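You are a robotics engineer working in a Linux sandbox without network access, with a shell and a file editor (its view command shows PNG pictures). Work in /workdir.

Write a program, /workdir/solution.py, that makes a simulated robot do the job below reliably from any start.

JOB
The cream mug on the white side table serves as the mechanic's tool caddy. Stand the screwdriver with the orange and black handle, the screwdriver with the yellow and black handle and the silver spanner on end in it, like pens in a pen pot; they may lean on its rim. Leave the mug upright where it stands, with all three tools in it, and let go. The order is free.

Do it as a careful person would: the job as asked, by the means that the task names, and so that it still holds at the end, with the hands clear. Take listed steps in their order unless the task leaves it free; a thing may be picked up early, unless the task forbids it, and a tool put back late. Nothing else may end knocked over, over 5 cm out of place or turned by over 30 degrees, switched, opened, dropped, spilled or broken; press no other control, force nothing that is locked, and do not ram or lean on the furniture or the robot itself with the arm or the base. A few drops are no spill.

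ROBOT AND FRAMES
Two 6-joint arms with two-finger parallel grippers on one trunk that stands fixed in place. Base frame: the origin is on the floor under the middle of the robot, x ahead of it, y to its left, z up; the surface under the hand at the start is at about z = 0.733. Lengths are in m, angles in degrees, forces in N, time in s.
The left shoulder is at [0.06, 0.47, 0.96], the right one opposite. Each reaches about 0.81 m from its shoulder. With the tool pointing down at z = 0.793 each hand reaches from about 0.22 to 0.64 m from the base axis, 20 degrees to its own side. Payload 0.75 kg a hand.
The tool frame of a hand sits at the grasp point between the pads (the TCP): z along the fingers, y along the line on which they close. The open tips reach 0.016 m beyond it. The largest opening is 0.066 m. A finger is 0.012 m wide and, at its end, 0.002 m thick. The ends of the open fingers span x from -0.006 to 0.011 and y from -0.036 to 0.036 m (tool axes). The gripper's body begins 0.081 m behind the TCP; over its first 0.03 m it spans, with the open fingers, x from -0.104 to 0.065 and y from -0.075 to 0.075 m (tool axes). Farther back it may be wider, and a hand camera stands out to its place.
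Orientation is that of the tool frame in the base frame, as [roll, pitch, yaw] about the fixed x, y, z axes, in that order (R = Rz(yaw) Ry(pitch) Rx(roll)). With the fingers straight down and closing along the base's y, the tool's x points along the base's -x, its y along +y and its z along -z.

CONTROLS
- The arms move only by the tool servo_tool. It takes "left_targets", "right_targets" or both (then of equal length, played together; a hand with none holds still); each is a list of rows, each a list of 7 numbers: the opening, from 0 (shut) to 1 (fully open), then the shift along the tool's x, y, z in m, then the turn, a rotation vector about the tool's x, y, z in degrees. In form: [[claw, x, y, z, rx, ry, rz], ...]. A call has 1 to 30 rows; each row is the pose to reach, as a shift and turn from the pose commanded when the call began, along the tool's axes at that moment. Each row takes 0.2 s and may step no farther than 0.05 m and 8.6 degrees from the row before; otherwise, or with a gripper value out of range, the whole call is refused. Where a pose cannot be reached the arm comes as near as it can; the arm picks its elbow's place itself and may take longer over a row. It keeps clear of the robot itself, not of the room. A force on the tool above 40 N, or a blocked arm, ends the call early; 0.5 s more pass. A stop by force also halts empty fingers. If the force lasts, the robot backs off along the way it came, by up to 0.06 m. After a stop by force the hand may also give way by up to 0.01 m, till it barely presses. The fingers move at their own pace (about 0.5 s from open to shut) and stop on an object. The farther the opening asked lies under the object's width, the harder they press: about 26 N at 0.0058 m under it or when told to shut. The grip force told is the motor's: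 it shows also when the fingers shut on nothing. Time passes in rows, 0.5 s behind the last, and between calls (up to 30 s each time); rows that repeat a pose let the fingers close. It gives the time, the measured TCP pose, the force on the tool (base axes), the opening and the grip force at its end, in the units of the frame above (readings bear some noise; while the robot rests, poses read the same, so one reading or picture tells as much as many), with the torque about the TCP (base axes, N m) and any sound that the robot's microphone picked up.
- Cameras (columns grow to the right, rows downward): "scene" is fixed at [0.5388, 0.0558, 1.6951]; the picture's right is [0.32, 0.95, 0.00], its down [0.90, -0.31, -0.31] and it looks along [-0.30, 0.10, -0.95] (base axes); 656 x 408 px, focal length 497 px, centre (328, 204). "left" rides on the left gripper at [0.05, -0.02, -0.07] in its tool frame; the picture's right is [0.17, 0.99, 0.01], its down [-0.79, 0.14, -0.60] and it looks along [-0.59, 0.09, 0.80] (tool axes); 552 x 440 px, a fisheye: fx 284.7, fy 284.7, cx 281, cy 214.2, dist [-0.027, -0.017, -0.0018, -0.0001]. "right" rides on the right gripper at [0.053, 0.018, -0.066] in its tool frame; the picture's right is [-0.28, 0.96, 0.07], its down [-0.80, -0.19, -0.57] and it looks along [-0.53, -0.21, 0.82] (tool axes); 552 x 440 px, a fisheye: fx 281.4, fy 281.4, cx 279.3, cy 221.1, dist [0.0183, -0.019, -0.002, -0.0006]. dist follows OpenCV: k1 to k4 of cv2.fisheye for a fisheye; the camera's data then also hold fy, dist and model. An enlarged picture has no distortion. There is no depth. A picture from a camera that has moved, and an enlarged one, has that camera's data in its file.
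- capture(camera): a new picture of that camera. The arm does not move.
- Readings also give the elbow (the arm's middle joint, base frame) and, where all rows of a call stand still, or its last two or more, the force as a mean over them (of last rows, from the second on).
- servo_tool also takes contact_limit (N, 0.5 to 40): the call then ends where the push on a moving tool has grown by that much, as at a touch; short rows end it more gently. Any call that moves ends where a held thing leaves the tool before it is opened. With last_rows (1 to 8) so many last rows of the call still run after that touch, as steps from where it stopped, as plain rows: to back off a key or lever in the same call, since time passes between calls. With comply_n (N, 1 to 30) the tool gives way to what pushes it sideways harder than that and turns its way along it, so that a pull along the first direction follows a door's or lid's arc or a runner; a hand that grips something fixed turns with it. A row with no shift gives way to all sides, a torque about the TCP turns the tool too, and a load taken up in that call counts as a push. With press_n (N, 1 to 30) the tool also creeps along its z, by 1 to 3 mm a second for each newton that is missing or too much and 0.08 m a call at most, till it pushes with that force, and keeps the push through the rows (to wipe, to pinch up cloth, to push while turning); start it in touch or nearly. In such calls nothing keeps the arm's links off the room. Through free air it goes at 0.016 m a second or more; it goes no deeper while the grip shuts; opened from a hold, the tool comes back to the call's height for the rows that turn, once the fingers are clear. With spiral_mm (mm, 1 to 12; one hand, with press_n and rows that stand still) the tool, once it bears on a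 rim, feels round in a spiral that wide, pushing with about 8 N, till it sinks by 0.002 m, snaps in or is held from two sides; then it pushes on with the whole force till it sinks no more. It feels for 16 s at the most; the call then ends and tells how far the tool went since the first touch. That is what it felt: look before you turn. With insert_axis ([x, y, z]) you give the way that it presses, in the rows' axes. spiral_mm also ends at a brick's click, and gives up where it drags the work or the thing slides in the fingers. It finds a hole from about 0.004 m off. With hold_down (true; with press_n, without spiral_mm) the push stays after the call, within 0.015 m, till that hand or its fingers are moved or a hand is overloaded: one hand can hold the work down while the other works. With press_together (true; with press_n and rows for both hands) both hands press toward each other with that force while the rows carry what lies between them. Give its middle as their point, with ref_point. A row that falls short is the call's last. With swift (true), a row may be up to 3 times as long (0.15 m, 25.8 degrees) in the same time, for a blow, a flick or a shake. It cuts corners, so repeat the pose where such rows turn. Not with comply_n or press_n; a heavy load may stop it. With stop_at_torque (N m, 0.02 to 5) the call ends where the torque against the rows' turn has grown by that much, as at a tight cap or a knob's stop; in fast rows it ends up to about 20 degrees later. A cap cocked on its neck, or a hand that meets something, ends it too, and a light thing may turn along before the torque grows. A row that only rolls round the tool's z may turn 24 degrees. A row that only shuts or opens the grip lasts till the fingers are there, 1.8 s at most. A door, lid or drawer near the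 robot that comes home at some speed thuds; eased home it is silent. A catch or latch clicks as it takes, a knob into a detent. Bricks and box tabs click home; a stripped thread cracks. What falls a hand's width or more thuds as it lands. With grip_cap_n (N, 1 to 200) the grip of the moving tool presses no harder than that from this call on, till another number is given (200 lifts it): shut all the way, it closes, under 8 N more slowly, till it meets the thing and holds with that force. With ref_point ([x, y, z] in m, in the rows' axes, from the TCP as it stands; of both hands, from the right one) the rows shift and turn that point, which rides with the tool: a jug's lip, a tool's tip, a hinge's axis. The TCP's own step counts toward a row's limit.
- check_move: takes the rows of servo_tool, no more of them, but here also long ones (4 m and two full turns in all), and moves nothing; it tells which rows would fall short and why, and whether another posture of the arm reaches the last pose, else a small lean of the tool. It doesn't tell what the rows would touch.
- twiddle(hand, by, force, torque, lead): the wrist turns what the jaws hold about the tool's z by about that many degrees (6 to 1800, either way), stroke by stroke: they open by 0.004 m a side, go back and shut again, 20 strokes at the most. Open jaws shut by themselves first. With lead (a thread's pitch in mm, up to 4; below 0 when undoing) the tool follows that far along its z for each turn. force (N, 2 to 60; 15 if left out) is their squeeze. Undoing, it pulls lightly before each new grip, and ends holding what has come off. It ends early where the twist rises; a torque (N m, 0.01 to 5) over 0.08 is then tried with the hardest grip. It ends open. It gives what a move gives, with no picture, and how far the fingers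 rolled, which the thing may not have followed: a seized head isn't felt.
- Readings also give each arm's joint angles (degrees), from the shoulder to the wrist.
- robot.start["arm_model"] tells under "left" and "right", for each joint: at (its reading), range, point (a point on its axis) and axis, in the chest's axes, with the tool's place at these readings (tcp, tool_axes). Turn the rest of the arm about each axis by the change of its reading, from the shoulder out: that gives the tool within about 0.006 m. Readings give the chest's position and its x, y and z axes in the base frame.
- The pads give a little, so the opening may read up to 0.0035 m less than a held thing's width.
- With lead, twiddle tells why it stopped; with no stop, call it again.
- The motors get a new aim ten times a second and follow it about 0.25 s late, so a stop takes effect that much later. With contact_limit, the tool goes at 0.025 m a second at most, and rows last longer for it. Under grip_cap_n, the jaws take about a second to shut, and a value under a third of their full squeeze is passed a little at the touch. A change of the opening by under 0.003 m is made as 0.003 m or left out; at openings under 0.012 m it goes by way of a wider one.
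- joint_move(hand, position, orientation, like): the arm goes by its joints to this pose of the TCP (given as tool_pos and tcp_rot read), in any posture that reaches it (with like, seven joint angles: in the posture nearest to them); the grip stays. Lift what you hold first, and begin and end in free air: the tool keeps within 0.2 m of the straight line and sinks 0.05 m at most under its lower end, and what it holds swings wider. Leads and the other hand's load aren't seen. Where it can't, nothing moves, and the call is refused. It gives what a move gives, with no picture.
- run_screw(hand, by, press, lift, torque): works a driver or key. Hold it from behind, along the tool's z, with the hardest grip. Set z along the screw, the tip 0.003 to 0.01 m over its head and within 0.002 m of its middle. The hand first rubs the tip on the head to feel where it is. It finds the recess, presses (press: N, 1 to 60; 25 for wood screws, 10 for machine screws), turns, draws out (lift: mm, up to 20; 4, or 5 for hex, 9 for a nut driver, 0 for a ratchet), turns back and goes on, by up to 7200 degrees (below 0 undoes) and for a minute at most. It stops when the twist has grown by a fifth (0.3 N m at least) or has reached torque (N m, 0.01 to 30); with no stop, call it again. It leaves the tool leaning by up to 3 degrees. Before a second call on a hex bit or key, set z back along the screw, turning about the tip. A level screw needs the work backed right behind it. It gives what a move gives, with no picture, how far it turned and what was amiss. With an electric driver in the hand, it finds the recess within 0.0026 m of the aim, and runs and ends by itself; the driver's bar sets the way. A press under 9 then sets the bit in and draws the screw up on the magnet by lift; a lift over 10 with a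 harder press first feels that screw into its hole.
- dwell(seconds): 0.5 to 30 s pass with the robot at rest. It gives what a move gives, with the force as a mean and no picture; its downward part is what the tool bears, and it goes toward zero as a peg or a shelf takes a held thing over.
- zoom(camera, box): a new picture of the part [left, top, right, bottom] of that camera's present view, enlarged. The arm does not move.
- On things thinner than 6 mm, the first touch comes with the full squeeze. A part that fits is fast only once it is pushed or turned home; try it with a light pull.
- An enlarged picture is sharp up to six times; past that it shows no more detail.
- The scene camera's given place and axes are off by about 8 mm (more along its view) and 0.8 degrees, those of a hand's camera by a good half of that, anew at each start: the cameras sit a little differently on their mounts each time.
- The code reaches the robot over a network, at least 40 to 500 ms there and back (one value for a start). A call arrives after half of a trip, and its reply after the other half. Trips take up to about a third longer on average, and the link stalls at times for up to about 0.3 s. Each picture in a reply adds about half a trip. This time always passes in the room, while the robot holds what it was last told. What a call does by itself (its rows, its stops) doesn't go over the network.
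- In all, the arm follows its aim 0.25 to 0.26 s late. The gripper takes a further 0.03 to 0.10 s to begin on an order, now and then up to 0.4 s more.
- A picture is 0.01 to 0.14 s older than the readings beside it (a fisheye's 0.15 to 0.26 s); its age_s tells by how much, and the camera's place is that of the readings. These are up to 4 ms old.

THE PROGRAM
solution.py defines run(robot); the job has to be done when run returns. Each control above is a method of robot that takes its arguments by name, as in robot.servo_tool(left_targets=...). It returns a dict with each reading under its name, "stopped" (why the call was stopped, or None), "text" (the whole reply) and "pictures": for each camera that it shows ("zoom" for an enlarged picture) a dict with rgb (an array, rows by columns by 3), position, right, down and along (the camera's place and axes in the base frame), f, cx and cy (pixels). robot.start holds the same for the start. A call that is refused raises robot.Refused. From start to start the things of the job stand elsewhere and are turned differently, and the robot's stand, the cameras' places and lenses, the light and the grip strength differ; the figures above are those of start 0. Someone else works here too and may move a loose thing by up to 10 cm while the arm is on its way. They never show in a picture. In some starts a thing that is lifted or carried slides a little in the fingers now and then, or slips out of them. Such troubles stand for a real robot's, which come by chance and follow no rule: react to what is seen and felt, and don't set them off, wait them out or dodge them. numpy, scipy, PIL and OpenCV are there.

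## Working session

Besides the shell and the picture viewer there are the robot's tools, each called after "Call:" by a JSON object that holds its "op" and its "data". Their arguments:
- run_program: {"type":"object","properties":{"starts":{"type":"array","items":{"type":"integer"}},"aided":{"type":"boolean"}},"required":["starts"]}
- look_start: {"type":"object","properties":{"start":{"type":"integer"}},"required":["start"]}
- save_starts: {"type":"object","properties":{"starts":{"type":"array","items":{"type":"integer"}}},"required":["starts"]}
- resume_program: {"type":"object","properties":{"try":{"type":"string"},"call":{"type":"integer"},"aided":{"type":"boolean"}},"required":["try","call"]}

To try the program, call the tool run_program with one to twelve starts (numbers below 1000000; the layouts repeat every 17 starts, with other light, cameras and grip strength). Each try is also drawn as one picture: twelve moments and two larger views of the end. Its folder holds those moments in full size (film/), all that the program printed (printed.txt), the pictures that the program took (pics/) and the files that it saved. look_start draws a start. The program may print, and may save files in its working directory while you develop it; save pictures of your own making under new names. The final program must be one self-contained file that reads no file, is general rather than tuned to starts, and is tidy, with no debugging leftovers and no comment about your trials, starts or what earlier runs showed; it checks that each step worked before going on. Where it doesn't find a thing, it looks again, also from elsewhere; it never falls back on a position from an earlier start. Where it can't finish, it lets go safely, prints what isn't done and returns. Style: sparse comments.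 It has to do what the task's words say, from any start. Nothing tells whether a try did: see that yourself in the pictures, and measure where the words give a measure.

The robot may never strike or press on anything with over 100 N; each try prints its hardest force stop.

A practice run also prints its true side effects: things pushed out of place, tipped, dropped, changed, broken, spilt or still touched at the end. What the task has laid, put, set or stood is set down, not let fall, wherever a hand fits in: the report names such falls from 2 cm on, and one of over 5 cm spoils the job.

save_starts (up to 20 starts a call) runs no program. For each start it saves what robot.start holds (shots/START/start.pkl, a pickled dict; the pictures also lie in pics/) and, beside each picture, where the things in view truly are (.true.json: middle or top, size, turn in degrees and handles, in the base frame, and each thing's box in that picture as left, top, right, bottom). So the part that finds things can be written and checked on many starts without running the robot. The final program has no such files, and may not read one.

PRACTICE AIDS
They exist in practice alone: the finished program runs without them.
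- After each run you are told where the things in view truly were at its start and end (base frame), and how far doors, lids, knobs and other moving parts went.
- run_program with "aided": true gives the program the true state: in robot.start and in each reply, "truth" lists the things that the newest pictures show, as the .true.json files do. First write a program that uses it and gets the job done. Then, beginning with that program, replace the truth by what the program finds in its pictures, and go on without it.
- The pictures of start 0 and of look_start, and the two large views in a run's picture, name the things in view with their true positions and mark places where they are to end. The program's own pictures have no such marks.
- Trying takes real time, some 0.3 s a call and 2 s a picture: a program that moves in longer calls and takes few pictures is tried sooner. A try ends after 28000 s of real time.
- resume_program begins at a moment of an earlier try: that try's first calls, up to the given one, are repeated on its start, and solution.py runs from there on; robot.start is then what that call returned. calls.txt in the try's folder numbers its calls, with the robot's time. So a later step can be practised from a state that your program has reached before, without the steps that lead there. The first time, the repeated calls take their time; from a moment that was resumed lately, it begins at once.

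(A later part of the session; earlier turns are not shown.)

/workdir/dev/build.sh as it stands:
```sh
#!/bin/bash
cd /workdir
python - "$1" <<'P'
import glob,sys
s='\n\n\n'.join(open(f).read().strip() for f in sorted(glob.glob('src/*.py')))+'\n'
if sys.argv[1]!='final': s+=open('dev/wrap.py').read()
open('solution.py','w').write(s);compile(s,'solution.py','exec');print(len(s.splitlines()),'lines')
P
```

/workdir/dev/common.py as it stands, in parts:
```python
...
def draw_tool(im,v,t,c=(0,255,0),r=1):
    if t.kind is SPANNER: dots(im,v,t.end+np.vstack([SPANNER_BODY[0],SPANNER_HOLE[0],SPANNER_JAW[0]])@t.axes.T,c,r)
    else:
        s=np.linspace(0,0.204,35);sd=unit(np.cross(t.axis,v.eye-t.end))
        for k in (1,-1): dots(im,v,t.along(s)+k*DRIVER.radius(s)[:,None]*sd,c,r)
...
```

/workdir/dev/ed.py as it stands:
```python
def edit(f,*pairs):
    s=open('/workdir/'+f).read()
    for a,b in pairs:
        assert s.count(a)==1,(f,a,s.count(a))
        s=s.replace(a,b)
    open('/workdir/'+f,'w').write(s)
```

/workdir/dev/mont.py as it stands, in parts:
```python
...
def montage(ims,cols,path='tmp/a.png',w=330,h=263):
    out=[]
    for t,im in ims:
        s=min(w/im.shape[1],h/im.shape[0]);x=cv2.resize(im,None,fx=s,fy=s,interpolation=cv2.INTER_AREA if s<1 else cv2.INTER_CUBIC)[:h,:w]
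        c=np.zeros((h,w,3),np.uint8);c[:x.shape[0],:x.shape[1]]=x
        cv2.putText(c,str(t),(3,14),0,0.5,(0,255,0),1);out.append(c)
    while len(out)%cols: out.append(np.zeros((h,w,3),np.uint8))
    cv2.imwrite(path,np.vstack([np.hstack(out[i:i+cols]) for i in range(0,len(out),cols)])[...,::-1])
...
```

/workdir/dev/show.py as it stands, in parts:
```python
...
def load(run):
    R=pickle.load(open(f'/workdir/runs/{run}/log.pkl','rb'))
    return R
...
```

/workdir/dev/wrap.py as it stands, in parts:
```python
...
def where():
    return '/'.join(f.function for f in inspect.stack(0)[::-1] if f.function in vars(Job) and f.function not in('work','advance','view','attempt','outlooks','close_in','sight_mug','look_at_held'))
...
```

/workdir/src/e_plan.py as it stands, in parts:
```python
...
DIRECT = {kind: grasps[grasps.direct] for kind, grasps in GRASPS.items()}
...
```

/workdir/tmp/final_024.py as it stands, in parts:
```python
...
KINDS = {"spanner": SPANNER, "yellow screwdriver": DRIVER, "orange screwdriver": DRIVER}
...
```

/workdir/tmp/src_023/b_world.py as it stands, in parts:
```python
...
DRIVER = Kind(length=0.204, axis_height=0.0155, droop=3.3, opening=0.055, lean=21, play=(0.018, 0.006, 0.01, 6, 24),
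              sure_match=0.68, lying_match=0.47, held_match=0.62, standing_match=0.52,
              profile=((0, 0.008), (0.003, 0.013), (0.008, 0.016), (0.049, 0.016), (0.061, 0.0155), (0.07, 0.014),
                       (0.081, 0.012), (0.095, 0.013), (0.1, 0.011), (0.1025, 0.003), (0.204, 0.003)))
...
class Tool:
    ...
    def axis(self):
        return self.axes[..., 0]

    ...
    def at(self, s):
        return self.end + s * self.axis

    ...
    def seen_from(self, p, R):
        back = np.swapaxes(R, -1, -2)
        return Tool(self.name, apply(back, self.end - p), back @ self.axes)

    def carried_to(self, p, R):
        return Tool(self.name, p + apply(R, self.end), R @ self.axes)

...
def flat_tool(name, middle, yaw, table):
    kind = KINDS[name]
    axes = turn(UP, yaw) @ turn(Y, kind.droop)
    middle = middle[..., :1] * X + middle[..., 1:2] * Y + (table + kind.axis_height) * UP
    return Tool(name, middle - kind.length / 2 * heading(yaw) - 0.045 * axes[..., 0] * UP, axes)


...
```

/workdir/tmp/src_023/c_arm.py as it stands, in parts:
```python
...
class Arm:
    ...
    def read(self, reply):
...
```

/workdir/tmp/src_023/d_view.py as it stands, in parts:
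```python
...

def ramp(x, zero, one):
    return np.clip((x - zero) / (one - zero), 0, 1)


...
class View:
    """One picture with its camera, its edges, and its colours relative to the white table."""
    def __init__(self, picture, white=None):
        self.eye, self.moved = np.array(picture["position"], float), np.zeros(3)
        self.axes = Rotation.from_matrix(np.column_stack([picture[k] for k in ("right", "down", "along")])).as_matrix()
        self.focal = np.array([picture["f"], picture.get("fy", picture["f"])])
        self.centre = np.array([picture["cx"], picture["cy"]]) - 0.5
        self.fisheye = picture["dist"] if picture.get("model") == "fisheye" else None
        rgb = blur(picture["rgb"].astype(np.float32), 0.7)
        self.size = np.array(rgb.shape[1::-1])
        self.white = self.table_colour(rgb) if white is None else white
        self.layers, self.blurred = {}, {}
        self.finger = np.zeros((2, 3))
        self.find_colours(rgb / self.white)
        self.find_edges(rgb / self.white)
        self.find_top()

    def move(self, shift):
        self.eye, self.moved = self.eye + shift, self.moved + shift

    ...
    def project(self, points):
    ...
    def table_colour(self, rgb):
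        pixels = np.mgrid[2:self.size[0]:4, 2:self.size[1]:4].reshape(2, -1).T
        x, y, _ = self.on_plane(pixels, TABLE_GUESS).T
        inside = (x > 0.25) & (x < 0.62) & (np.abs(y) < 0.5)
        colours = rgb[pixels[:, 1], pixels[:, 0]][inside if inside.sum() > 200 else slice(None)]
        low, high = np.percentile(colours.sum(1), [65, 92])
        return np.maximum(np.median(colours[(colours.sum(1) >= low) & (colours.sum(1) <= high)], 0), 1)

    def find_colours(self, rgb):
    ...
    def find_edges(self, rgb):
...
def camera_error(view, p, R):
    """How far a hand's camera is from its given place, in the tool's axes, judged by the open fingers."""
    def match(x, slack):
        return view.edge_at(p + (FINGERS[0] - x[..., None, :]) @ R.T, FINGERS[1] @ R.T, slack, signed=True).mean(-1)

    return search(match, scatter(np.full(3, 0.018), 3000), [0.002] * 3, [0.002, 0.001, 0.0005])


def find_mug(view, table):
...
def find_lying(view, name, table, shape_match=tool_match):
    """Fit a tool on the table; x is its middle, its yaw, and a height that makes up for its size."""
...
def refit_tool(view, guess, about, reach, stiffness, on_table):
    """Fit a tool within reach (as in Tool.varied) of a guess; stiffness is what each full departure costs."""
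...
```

View /workdir/tmp/e026.png

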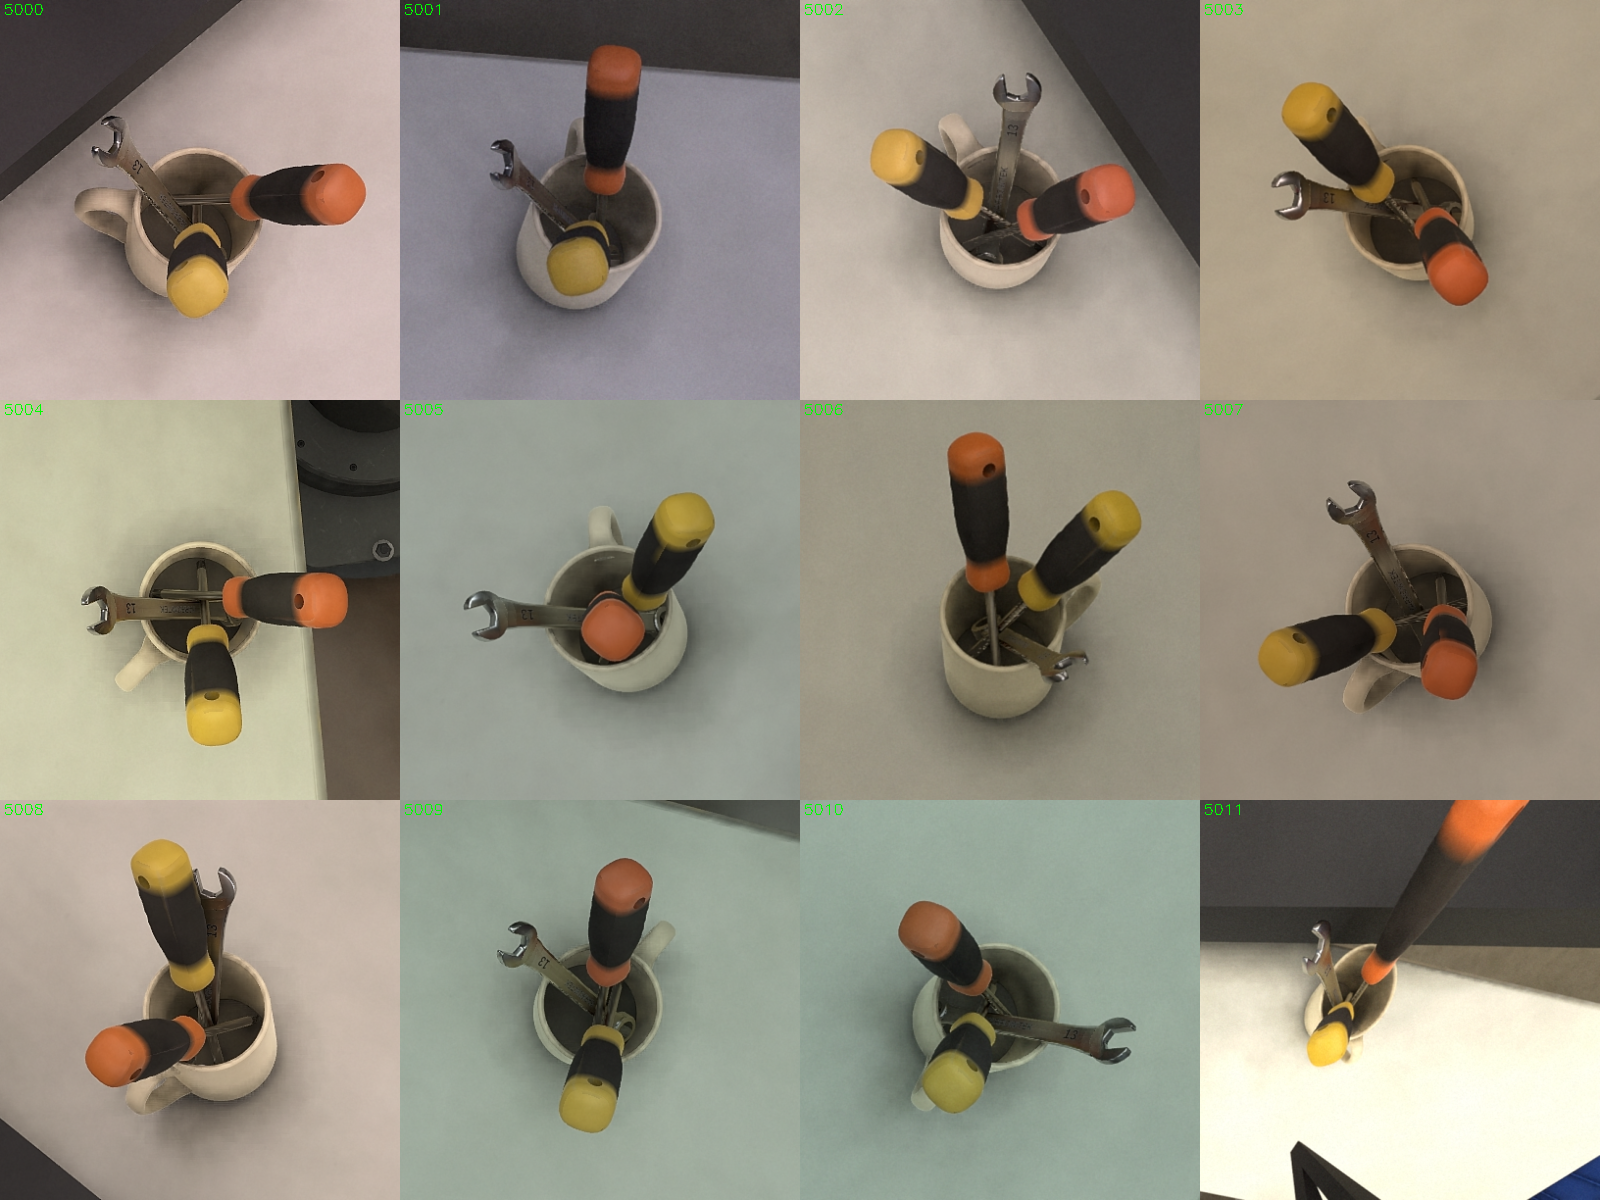

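View /workdir/tmp/a.png

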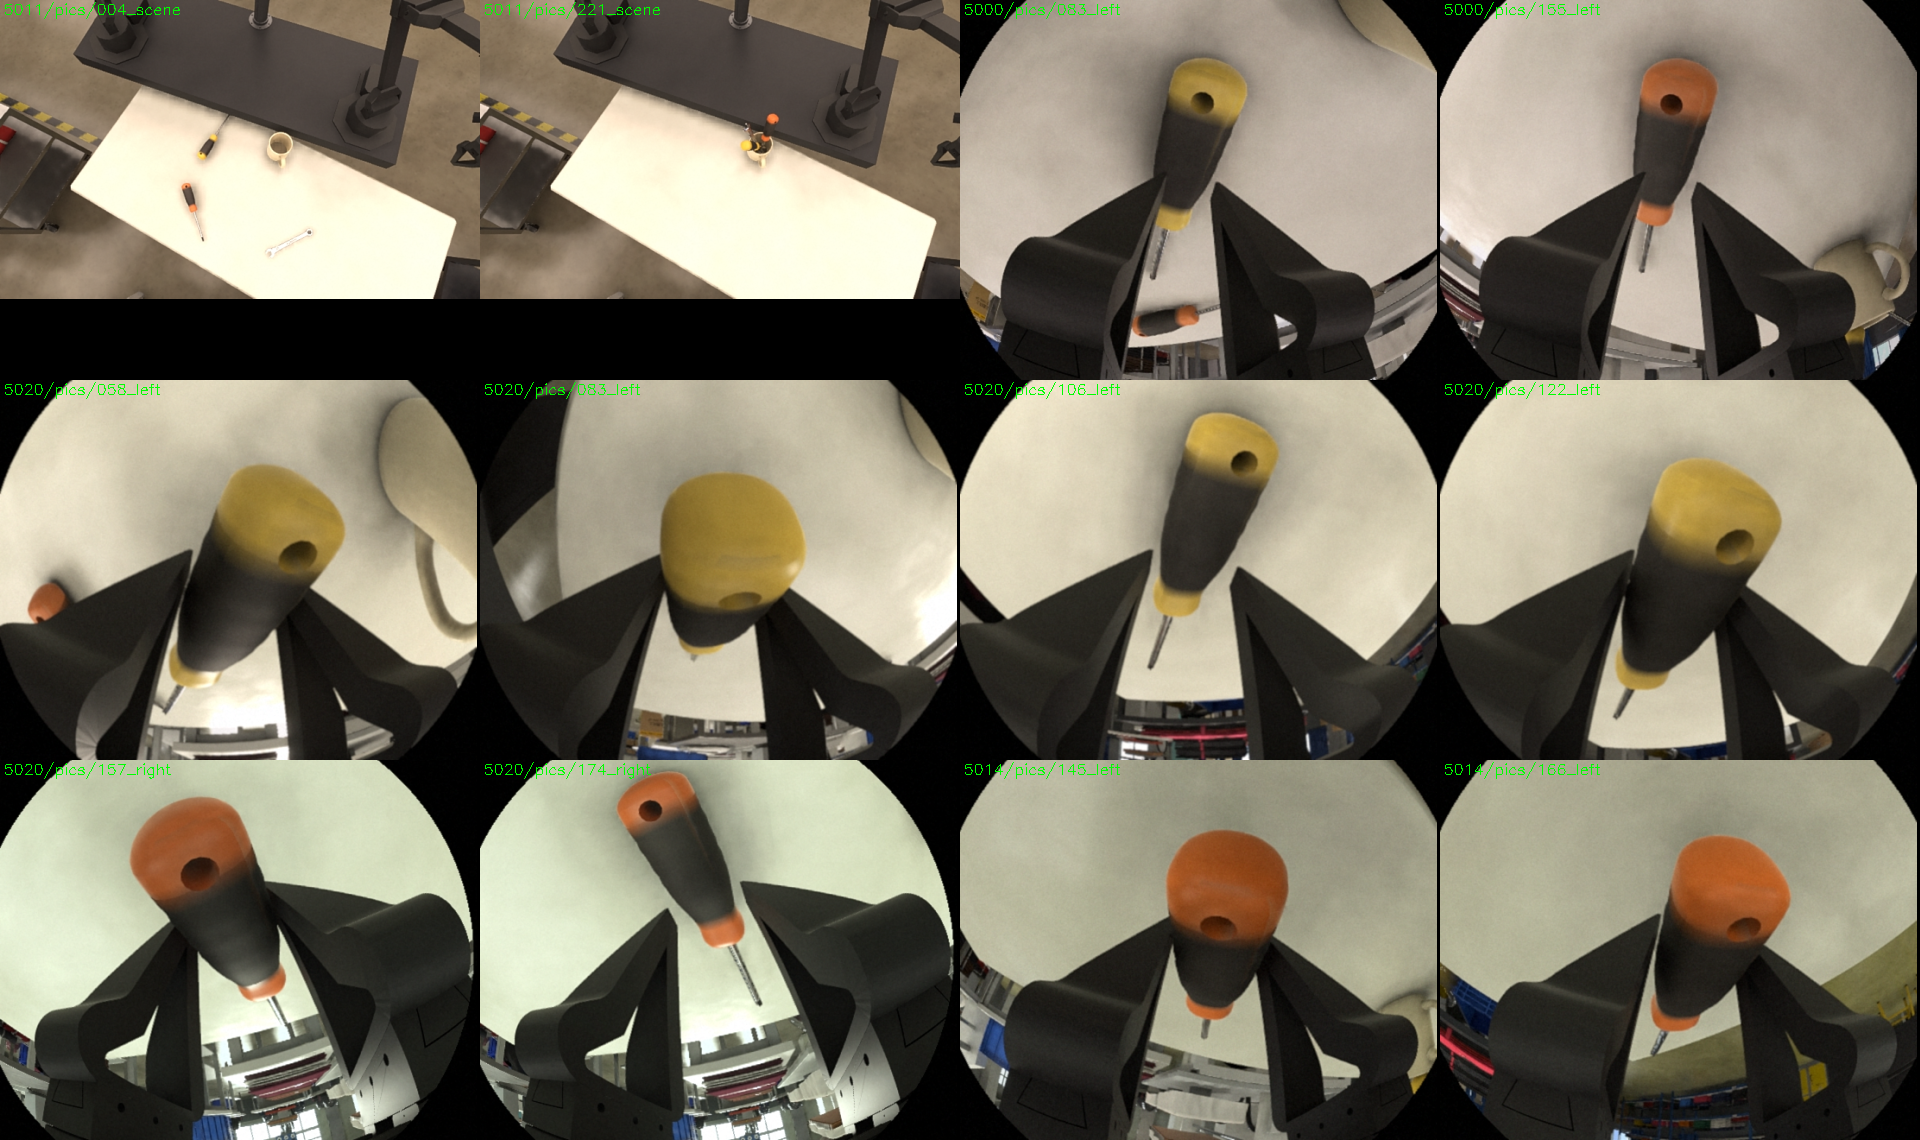

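Call:
{"op": "save_starts", "data": {"starts": [703,719,5011,5014,5020]}}

```text
shots/703: start.pkl, pics/000_scene.true.json, pics/000_right.true.json, pics/000_left.true.json
shots/719: start.pkl, pics/000_scene.true.json, pics/000_right.true.json, pics/000_left.true.json
shots/5011: start.pkl, pics/000_scene.true.json, pics/000_right.true.json, pics/000_left.true.json
shots/5014: start.pkl, pics/000_scene.true.json, pics/000_right.true.json, pics/000_left.true.json
shots/5020: start.pkl, pics/000_scene.true.json, pics/000_right.true.json, pics/000_left.true.json
```

```bash
cd /workdir && cat runs/027_start5020/pics/058_left.json; echo; cat tmp/t23.py; cat dev/ana.py
```

```text
{"position": [0.3535, 0.0722, 0.8428], "right": [0.1505, 0.987, 0.0564], "down": [0.8267, -0.1569, 0.5403], "along": [0.5421, -0.0347, -0.8396], "f": 267.3, "cx": 277.3, "cy": 214.6, "fy": 267.2, "dist": [0.0045, -0.0201, -0.0035, -0.0001], "model": "fisheye", "age_s": 0.201}
exec(open('/workdir/dev/ana.py').read())
runs=sorted(sum([glob.glob('/workdir/runs/'+a) for a in sys.argv[2:]],[]))[int(sys.argv[1])::2];N=0
for d in runs:
  for r in load(d.split('/')[-1]):
    if r['tag']=='survey' and r['i']<70:
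        v=View(pic_of(r),r['white']);z=TABLE_GUESS if r['mug'] is None else r['mug'][2]
        for f in r['fits']:
            if f[0]=='mug' and f[2]>0.3:
                m,val=find_mug(v,z);N+=1
                if abs(val-f[2])>0.05: print(d[14:],r['i'],r['cam'],'mug %.2f -> %.2f'%(f[2],val),(1000*norm(m-f[1])).round(),flush=True)
            if f[0]=='tool' and f[4]>KINDS[f[1]].lying_match and f[1] not in r['standing']:
                t,val=find_lying(v,f[1],z);N+=1;e=norm((t.end-f[2])[:2])
                if abs(val-f[4])>0.05 or e>0.015: print(d[14:],r['i'],r['cam'],f[1],'%.2f -> %.2f'%(f[4],val),(1000*e).round(),flush=True)
print(N)
exec(open('/workdir/dev/show.py').read().split("if __name__")[0])
def true_axis(t):
    c=np.array(t['centre'])
    if 'screw' in t['name']: d=unit(c-np.array(t['handles'][0]));return c-0.102*d,d
    d=-(heading(t['yaw'])*abs(np.cos(np.radians(t['tilt'])))+UP*np.sin(np.radians(t['tilt'])));return c-0.087*d,d
def true_held(r):
    A=r['arm'];h=Tool(*A['held']).carried_to(A['p'],A['R'])
    c=[t for t in r['truth'] if t['name'][-5:]==h.name[-5:]]
    if not c: return None
    return true_axis(min(c,key=lambda t:norm(t['centre']-h.at(h.kind.length/2))))
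```

```bash
cd /workdir && cat > tmp/t30.py <<'P'
exec(open('/workdir/dev/ana.py').read())
def pic(f):
    d=json.load(open(f+'.json'));d['rgb']=cv2.imread(f+'.png')[...,::-1].copy();return d
ims=[]
for n in ('004_scene','089_scene','131_scene','221_scene'):
    P=pic('runs/026_start5011/pics/'+n);v=View(P);m,val=find_mug(v,0.74);print(n,v.white,m,val)
    u=v.project(np.array([0.24,0.229,0.836])).astype(int);sl=np.s_[u[1]-35:u[1]+35,u[0]-35:u[0]+35]
    if n=='004_scene':
        ims+=[(n,P['rgb'][sl].copy())]+[(k,np.dstack([(255*v.layers[k][sl]).astype(np.uint8)]*3)) for k in('cream','busy','table')]
        print(P['rgb'][u[1],u[0]-22:u[0]+22:2].T)
for s,run,h,w,n,name in ((5020,'027','left','047','058','yellow'),(5020,'027','left','072','083','yellow'),(5020,'027','left','112','122','yellow'),(719,'025','left','046','057','yellow'),(719,'025','left','071','081','yellow'),(5014,'027','left','135','145','orange'),(5014,'027','left','156','166','orange'),(703,'024','right','059','072','yellow')):
    S=pickle.load(open(f'shots/{s}/start.pkl','rb'));p0=np.array(S[h+'_tool_pos']);R0=Rotation.from_euler('xyz',S[h+'_tcp_rot'],degrees=True).as_matrix()
    v0=View(S['pictures'][h]);e=(v0.eye-p0)@R0;A=R0.T@v0.axes
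    def pose(v): R=v.axes@A.T;return v.eye-R@e,R
    vw=View(pic(f'runs/{run}_start{s}/pics/{w}_{h}'));err,mt=camera_error(vw,*pose(vw))
    P=pic(f'runs/{run}_start{s}/pics/{n}_{h}');v=View(P,vw.white);p,R=pose(v);v.move(R@err)
    t=flat_tool(name+' screwdriver',np.zeros(3),0.,0.);g=t.seen_from(*DIRECT[DRIVER][0].pose(t)).carried_to(p,R)
    f,val=refit_tool(v,g,0.047,(0.025,0.01,0.015,12,45),[0]*5,False);H=f.seen_from(p,R);G=g.seen_from(p,R)
    print(s,n,'%.2f'%val,'cam',(1000*err).round(1),'%.2f'%mt,'at',(1000*H.at(0.047)).round(1),'exp',(1000*G.at(0.047)).round(1),'pitch %.0f (%.0f) swing %.0f'%(np.degrees(np.arcsin(H.axis[2])),np.degrees(np.arcsin(G.axis[2])),np.degrees(np.arcsin(H.axis[1]))),'world pitch %.0f'%np.degrees(np.arcsin(-f.axis[2])),'roll %.0f'%np.degrees(np.arcsin(R[2,1])))
    im=P['rgb'].copy();draw_tool(im,v,f);ims.append((f'{s} {n}',im))
montage(ims,4,'/workdir/tmp/a.png',w=480,h=380)
P
python tmp/t30.py
```

```text
004_scene [254.77   254.7697 230.0516] [ 0.4166 -0.3611  0.7401] 0.25331587226875574
[[236 229 221 214 223 229 167 149 142 153 149 146 134 146 147 152 164 178 196 214 240 159]
 [215 209 200 195 203 205 137 121 113 125 120 119 108 118 119 123 133 146 163 188 222 143]
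 [188 181 173 167 168 163  97  83  78  90  86  85  74  83  82  85  94 104 118 145 188 121]]
089_scene [254.7831 254.7795 230.5137] [ 0.4165 -0.3612  0.7401] 0.2518747684657771
131_scene [254.7835 254.7635 230.1002] [ 0.4162 -0.3614  0.7401] 0.2556904099622753
221_scene [254.7814 254.7836 230.4089] [ 0.4163 -0.3612  0.74  ] 0.25769448815860463
5020 058 0.70 cam [-1.9  0.9  9. ] 0.79 at [-1.6 -0.7  0.6] exp [-0.   0.   1.8] pitch 5 (11) swing -9 world pitch 5 roll 1
5020 083 0.58 cam [-1.8  0.9  9. ] 0.80 at [-12.9 -12.7  11.5] exp [-0.   0.   1.8] pitch 50 (11) swing -3 world pitch 44 roll -1
5020 122 0.84 cam [-2.   1.   9.4] 0.79 at [-0.6 -0.   1.2] exp [ 0.  -0.   1.8] pitch 5 (11) swing -5 world pitch 5 roll 2
719 057 0.72 cam [-5.6  2.9 -1.4] 0.79 at [-3.1 -0.3  0.8] exp [-0.   0.   1.8] pitch 4 (11) swing -9 world pitch 5 roll 1
719 081 0.79 cam [-5.6  2.8 -1.6] 0.86 at [3.4 0.6 0. ] exp [-0.  -0.   1.8] pitch 16 (11) swing -5 world pitch 8 roll 0
5014 145 0.76 cam [ 1.3 -7.  -2. ] 0.87 at [1.1 0.  4.6] exp [ 0.  -0.   1.8] pitch 20 (11) swing 10 world pitch 7 roll -10
5014 166 0.77 cam [ 0.9 -6.9 -1.5] 0.86 at [-0.2  0.5  2.4] exp [0.  0.  1.8] pitch 16 (11) swing -0 world pitch 8 roll -0
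703 072 0.73 cam [ 3.1 -0.5  0.9] 0.82 at [-0.1 -0.6  1.3] exp [-0.  -0.   1.8] pitch 12 (11) swing -10 world pitch 4 roll 1
```

View /workdir/tmp/a.png

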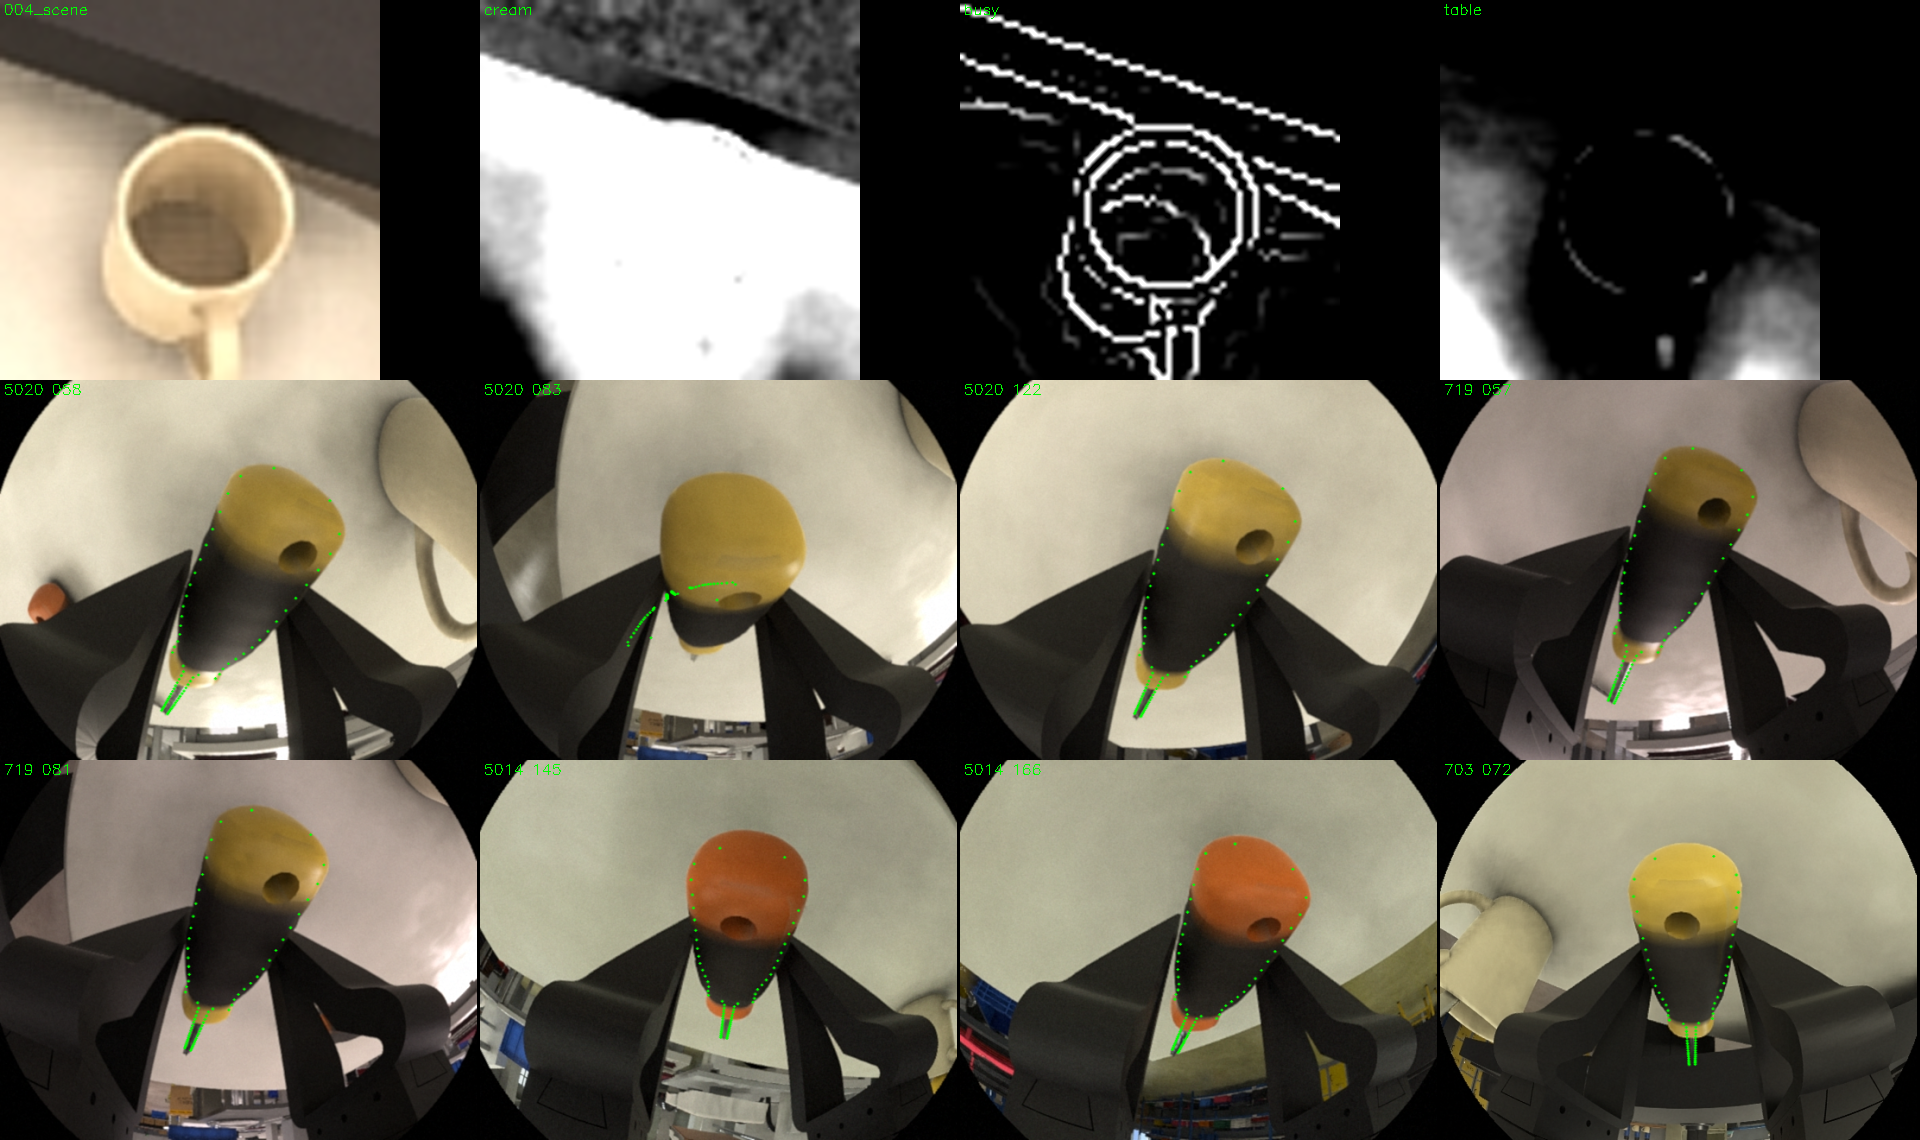

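```bash
cd /workdir && cat > tmp/t31.py <<'P'
exec(open('/workdir/dev/ana.py').read())
seen=set();n=0
for d in sorted(glob.glob('shots/*'))+sorted(glob.glob('runs/*')):
    s=d.split('/')[1].split('start')[-1]
    if s in seen or not glob.glob(d+'/pics/000_scene.png'): continue
    seen.add(s);o=[]
    for c in('scene','left','right'):
        im=cv2.imread(f'{d}/pics/000_{c}.png');o.append((im.max(-1)>250).mean())
    if max(o)>0.04: print(d,np.round(o,2))
print(len(seen))
P
python tmp/t31.py
```

```text
shots/1 [0.  0.1 0. ]
shots/12 [0.   0.22 0.  ]
shots/27 [0.   0.09 0.  ]
shots/3 [0.   0.06 0.  ]
shots/32 [0.   0.14 0.  ]
shots/5011 [0.26 0.42 0.3 ]
shots/503 [0.   0.26 0.  ]
shots/511 [0.   0.28 0.04]
shots/522 [0.05 0.   0.  ]
shots/525 [0.  0.3 0. ]
shots/527 [0.   0.28 0.07]
shots/544 [0.14 0.02 0.  ]
shots/550 [0.01 0.05 0.01]
shots/552 [0.02 0.29 0.  ]
shots/567 [0.1  0.14 0.03]
shots/575 [0.04 0.13 0.  ]
shots/577 [0.   0.13 0.  ]
shots/8 [0.   0.06 0.  ]
runs/010_start102 [0.   0.3  0.04]
runs/010_start109 [0.   0.   0.17]
runs/013_start202 [0.   0.   0.22]
runs/013_start204 [0.2  0.   0.24]
runs/013_start205 [0.1  0.04 0.3 ]
runs/014_start216 [0.  0.  0.1]
runs/018_start407 [0.05 0.31 0.3 ]
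runs/023_start606 [0.39 0.12 0.15]
runs/024_start706 [0.08 0.31 0.  ]
runs/025_start721 [0.   0.12 0.  ]
runs/027_start5021 [0.15 0.21 0.  ]
runs/027_start5023 [0.   0.41 0.12]
239
```

```bash
cd /workdir && cp -r src tmp/src_027 && python - <<'P'
exec(open('dev/ed.py').read())
edit('src/d_view.py',
('''def ramp(x, zero, one):''','''OVEREXPOSED = 250


def ramp(x, zero, one):'''),
('''        self.find_colours(rgb / self.white)
        self.find_edges(rgb / self.white)
''','''        relative = rgb / self.white
        self.find_colours(np.where(rgb > OVEREXPOSED, relative.max(-1, keepdims=True), relative))
        self.find_edges(relative)
'''),
('''        low, high = np.percentile(colours.sum(1), [65, 92])
        return np.maximum(np.median(colours[(colours.sum(1) >= low) & (colours.sum(1) <= high)], 0), 1)
''','''        unlike = np.abs(colours.sum(1) - np.percentile(colours.sum(1), 78)) + 200 * (colours.max(1) > OVEREXPOSED)
        return np.maximum(np.median(colours[np.argsort(unlike)[:100]], 0), 1)
'''))
P
cat > tmp/t32.py <<'P'
exec(open('/workdir/dev/ana.py').read())
import importlib.util
sp=importlib.util.spec_from_file_location('old','/workdir/tmp/final_024.py');old=importlib.util.module_from_spec(sp);sys.modules['old']=old;sp.loader.exec_module(old)
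def pic(f):
    d=json.load(open(f[:-4]+'.json'));d['rgb']=cv2.imread(f)[...,::-1].copy();return d
if __name__=='__main__':
  ims=[]
  for d in('026_start5011','023_start606','013_start204','027_start5021','018_start407','024_start706'):
    F=sorted(glob.glob(f'runs/{d}/pics/*scene.png'))
    for f in (F[1],F[-1]):
        P=pic(f);a,b=old.View(P),View(P)
        print(f[5:],a.white.round(),b.white.round(),'mug %.2f %.2f'%(old.find_mug(a,.733)[1],find_mug(b,.733)[1]),*['%s %.2f %.2f'%(n[:3],old.find_lying(a,n,.733)[1],find_lying(b,n,.733)[1]) for n in KINDS],flush=True)
    for f in (F[1],sorted(glob.glob(f'runs/{d}/pics/*left.png'))[1]):
        P=pic(f);a,b=old.View(P),View(P)
        if len(ims)<24: ims+=[(d[9:],P['rgb'])]+[(str(v.white.round()),(255*np.dstack([v.layers['cream'],v.layers['table'],v.layers['dark']])).astype(np.uint8)) for v in(a,b)]
  montage(ims,6,'/workdir/tmp/a.png',w=330,h=250)
P
python tmp/t32.py
```

```text
026_start5011/pics/004_scene.png [255. 255. 230.] [246. 226. 199.] mug 0.25 0.80 spa 0.62 0.62 yel 0.47 0.81 ora 0.69 0.73
026_start5011/pics/221_scene.png [255. 255. 230.] [246. 225. 198.] mug 0.26 0.45 spa 0.18 0.16 yel 0.20 0.32 ora 0.16 0.23
023_start606/pics/004_scene.png [255. 255. 248.] [243. 234. 203.] mug 0.81 0.50 spa 0.59 0.59 yel 0.76 0.80 ora 0.74 0.73
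023_start606/pics/158_scene.png [255. 255. 252.] [238. 225. 188.] mug 0.49 0.43 spa 0.15 0.18 yel 0.34 0.37 ora 0.57 0.57
013_start204/pics/004_scene.png [244. 254. 230.] [240. 250. 227.] mug 0.82 0.82 spa 0.65 0.65 yel 0.84 0.84 ora 0.85 0.85
013_start204/pics/157_scene.png [244. 254. 230.] [240. 250. 226.] mug 0.39 0.39 spa 0.23 0.22 yel 0.30 0.30 ora 0.29 0.29
027_start5021/pics/004_scene.png [255. 242. 210.] [249. 228. 195.] mug 0.85 0.75 spa 0.65 0.65 yel 0.81 0.80 ora 0.77 0.76
027_start5021/pics/127_scene.png [255. 242. 209.] [250. 228. 195.] mug 0.62 0.62 spa 0.23 0.24 yel 0.27 0.29 ora 0.44 0.48
018_start407/pics/004_scene.png [246. 246. 211.] [246. 246. 210.] mug 0.81 0.81 spa 0.65 0.65 yel 0.73 0.73 ora 0.80 0.80
018_start407/pics/157_scene.png [245. 244. 209.] [244. 244. 209.] mug 0.51 0.51 spa 0.16 0.16 yel 0.28 0.28 ora 0.42 0.42
024_start706/pics/004_scene.png [242. 253. 233.] [238. 250. 230.] mug 0.82 0.82 spa 0.67 0.67 yel 0.80 0.80 ora 0.82 0.82
024_start706/pics/163_scene.png [241. 253. 233.] [238. 250. 230.] mug 0.54 0.54 spa 0.16 0.17 yel 0.43 0.43 ora 0.67 0.67
```

View /workdir/tmp/a.png

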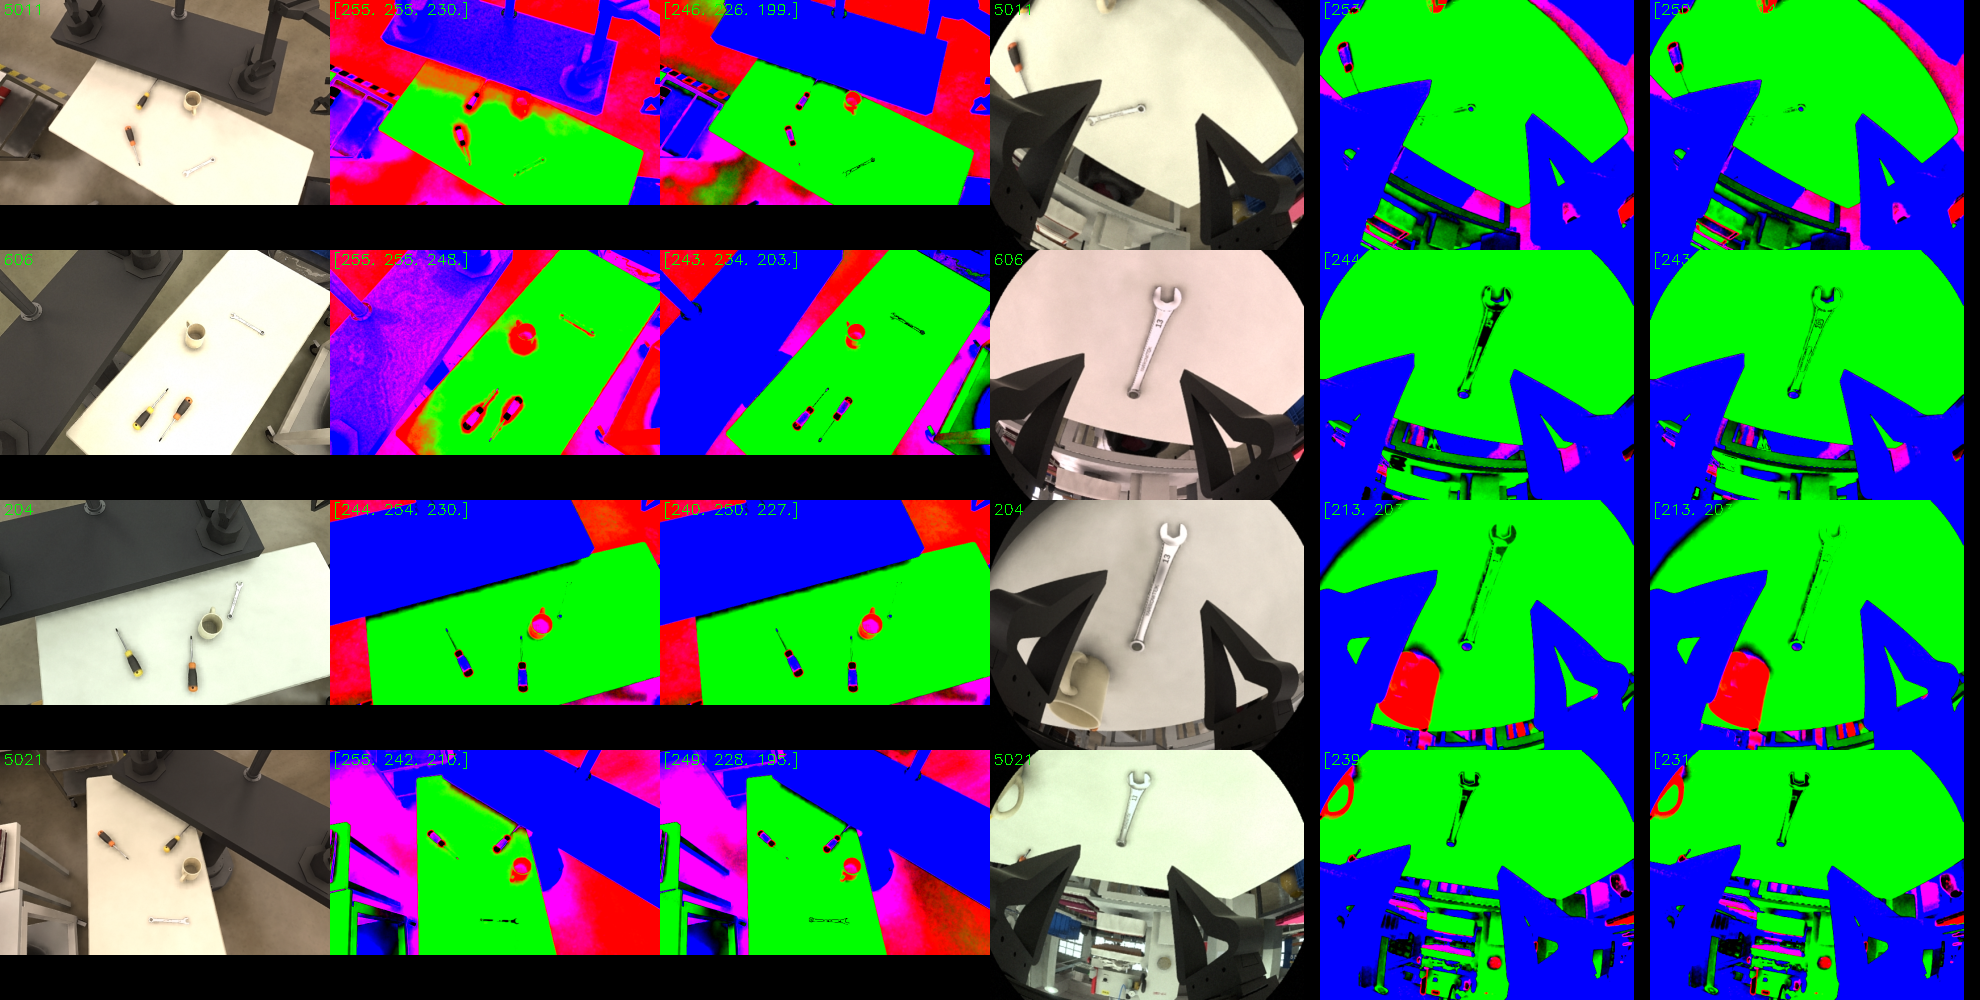

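```bash
cd /workdir && cat > tmp/t33.py <<'P'
__name__='x';exec(open('/workdir/tmp/t32.py').read())
class V0(old.View):
    find_colours=find_edges=lambda s,r:0
    find_top=lambda s:0
class V1(View):
    find_colours=find_edges=lambda s,r:0
    find_top=lambda s:0
R=[]
for d in sorted(glob.glob('runs/01[0348]_*')+glob.glob('runs/02[3-7]_*')):
    F=sorted(glob.glob(d+'/pics/*.png'));o=[];cl=[]
    for a,f in zip(F,F[1:]):
        if '000_' in f[-14:] or not f.endswith(('left.png','right.png')): continue
        P=pic(f);cl.append(((P['rgb'].max(-1)>253).mean(),(np.median(P['rgb'][::4,::4],-1)>253).mean(),f))
        if a.endswith('zoom.png'):
            w0,w1=V0(P).white,V1(P).white;r=w1/w0;o.append((abs(r[0]-r[2]),r[0]-r[2],w0.round(),w1.round(),f[-13:]))
    b=max(o,key=lambda x:x[0]);c=max(cl)
    if b[0]>0.01 or c[0]>0.25: print(d[5:],'%.3f'%b[1],*b[2:],'| clip %.2f %.2f'%c[:2],c[2][-13:],flush=True)
P
timeout 570 python tmp/t33.py
```

```text
010_start108 -0.013 [178. 187. 170.] [176. 186. 171.] 071_right.png | clip 0.01 0.00 /043_left.png
013_start205 0.009 [254. 255. 250.] [242. 250. 235.] 112_right.png | clip 0.33 0.22 104_right.png
018_start407 0.100 [254. 253. 223.] [248. 222. 195.] 046_right.png | clip 0.28 0.01 /008_left.png
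024_start706 0.022 [254. 235. 214.] [249. 225. 204.] /057_left.png | clip 0.17 0.00 /135_left.png
026_start5011 0.052 [255. 255. 228.] [249. 246. 212.] /139_left.png | clip 0.42 0.32 /139_left.png
027_start5023 0.117 [255. 255. 250.] [249. 238. 215.] /103_left.png | clip 0.47 0.44 /008_left.png
```

```bash
cd /workdir && dev/build.sh dev
```

```text
1454 lines
```

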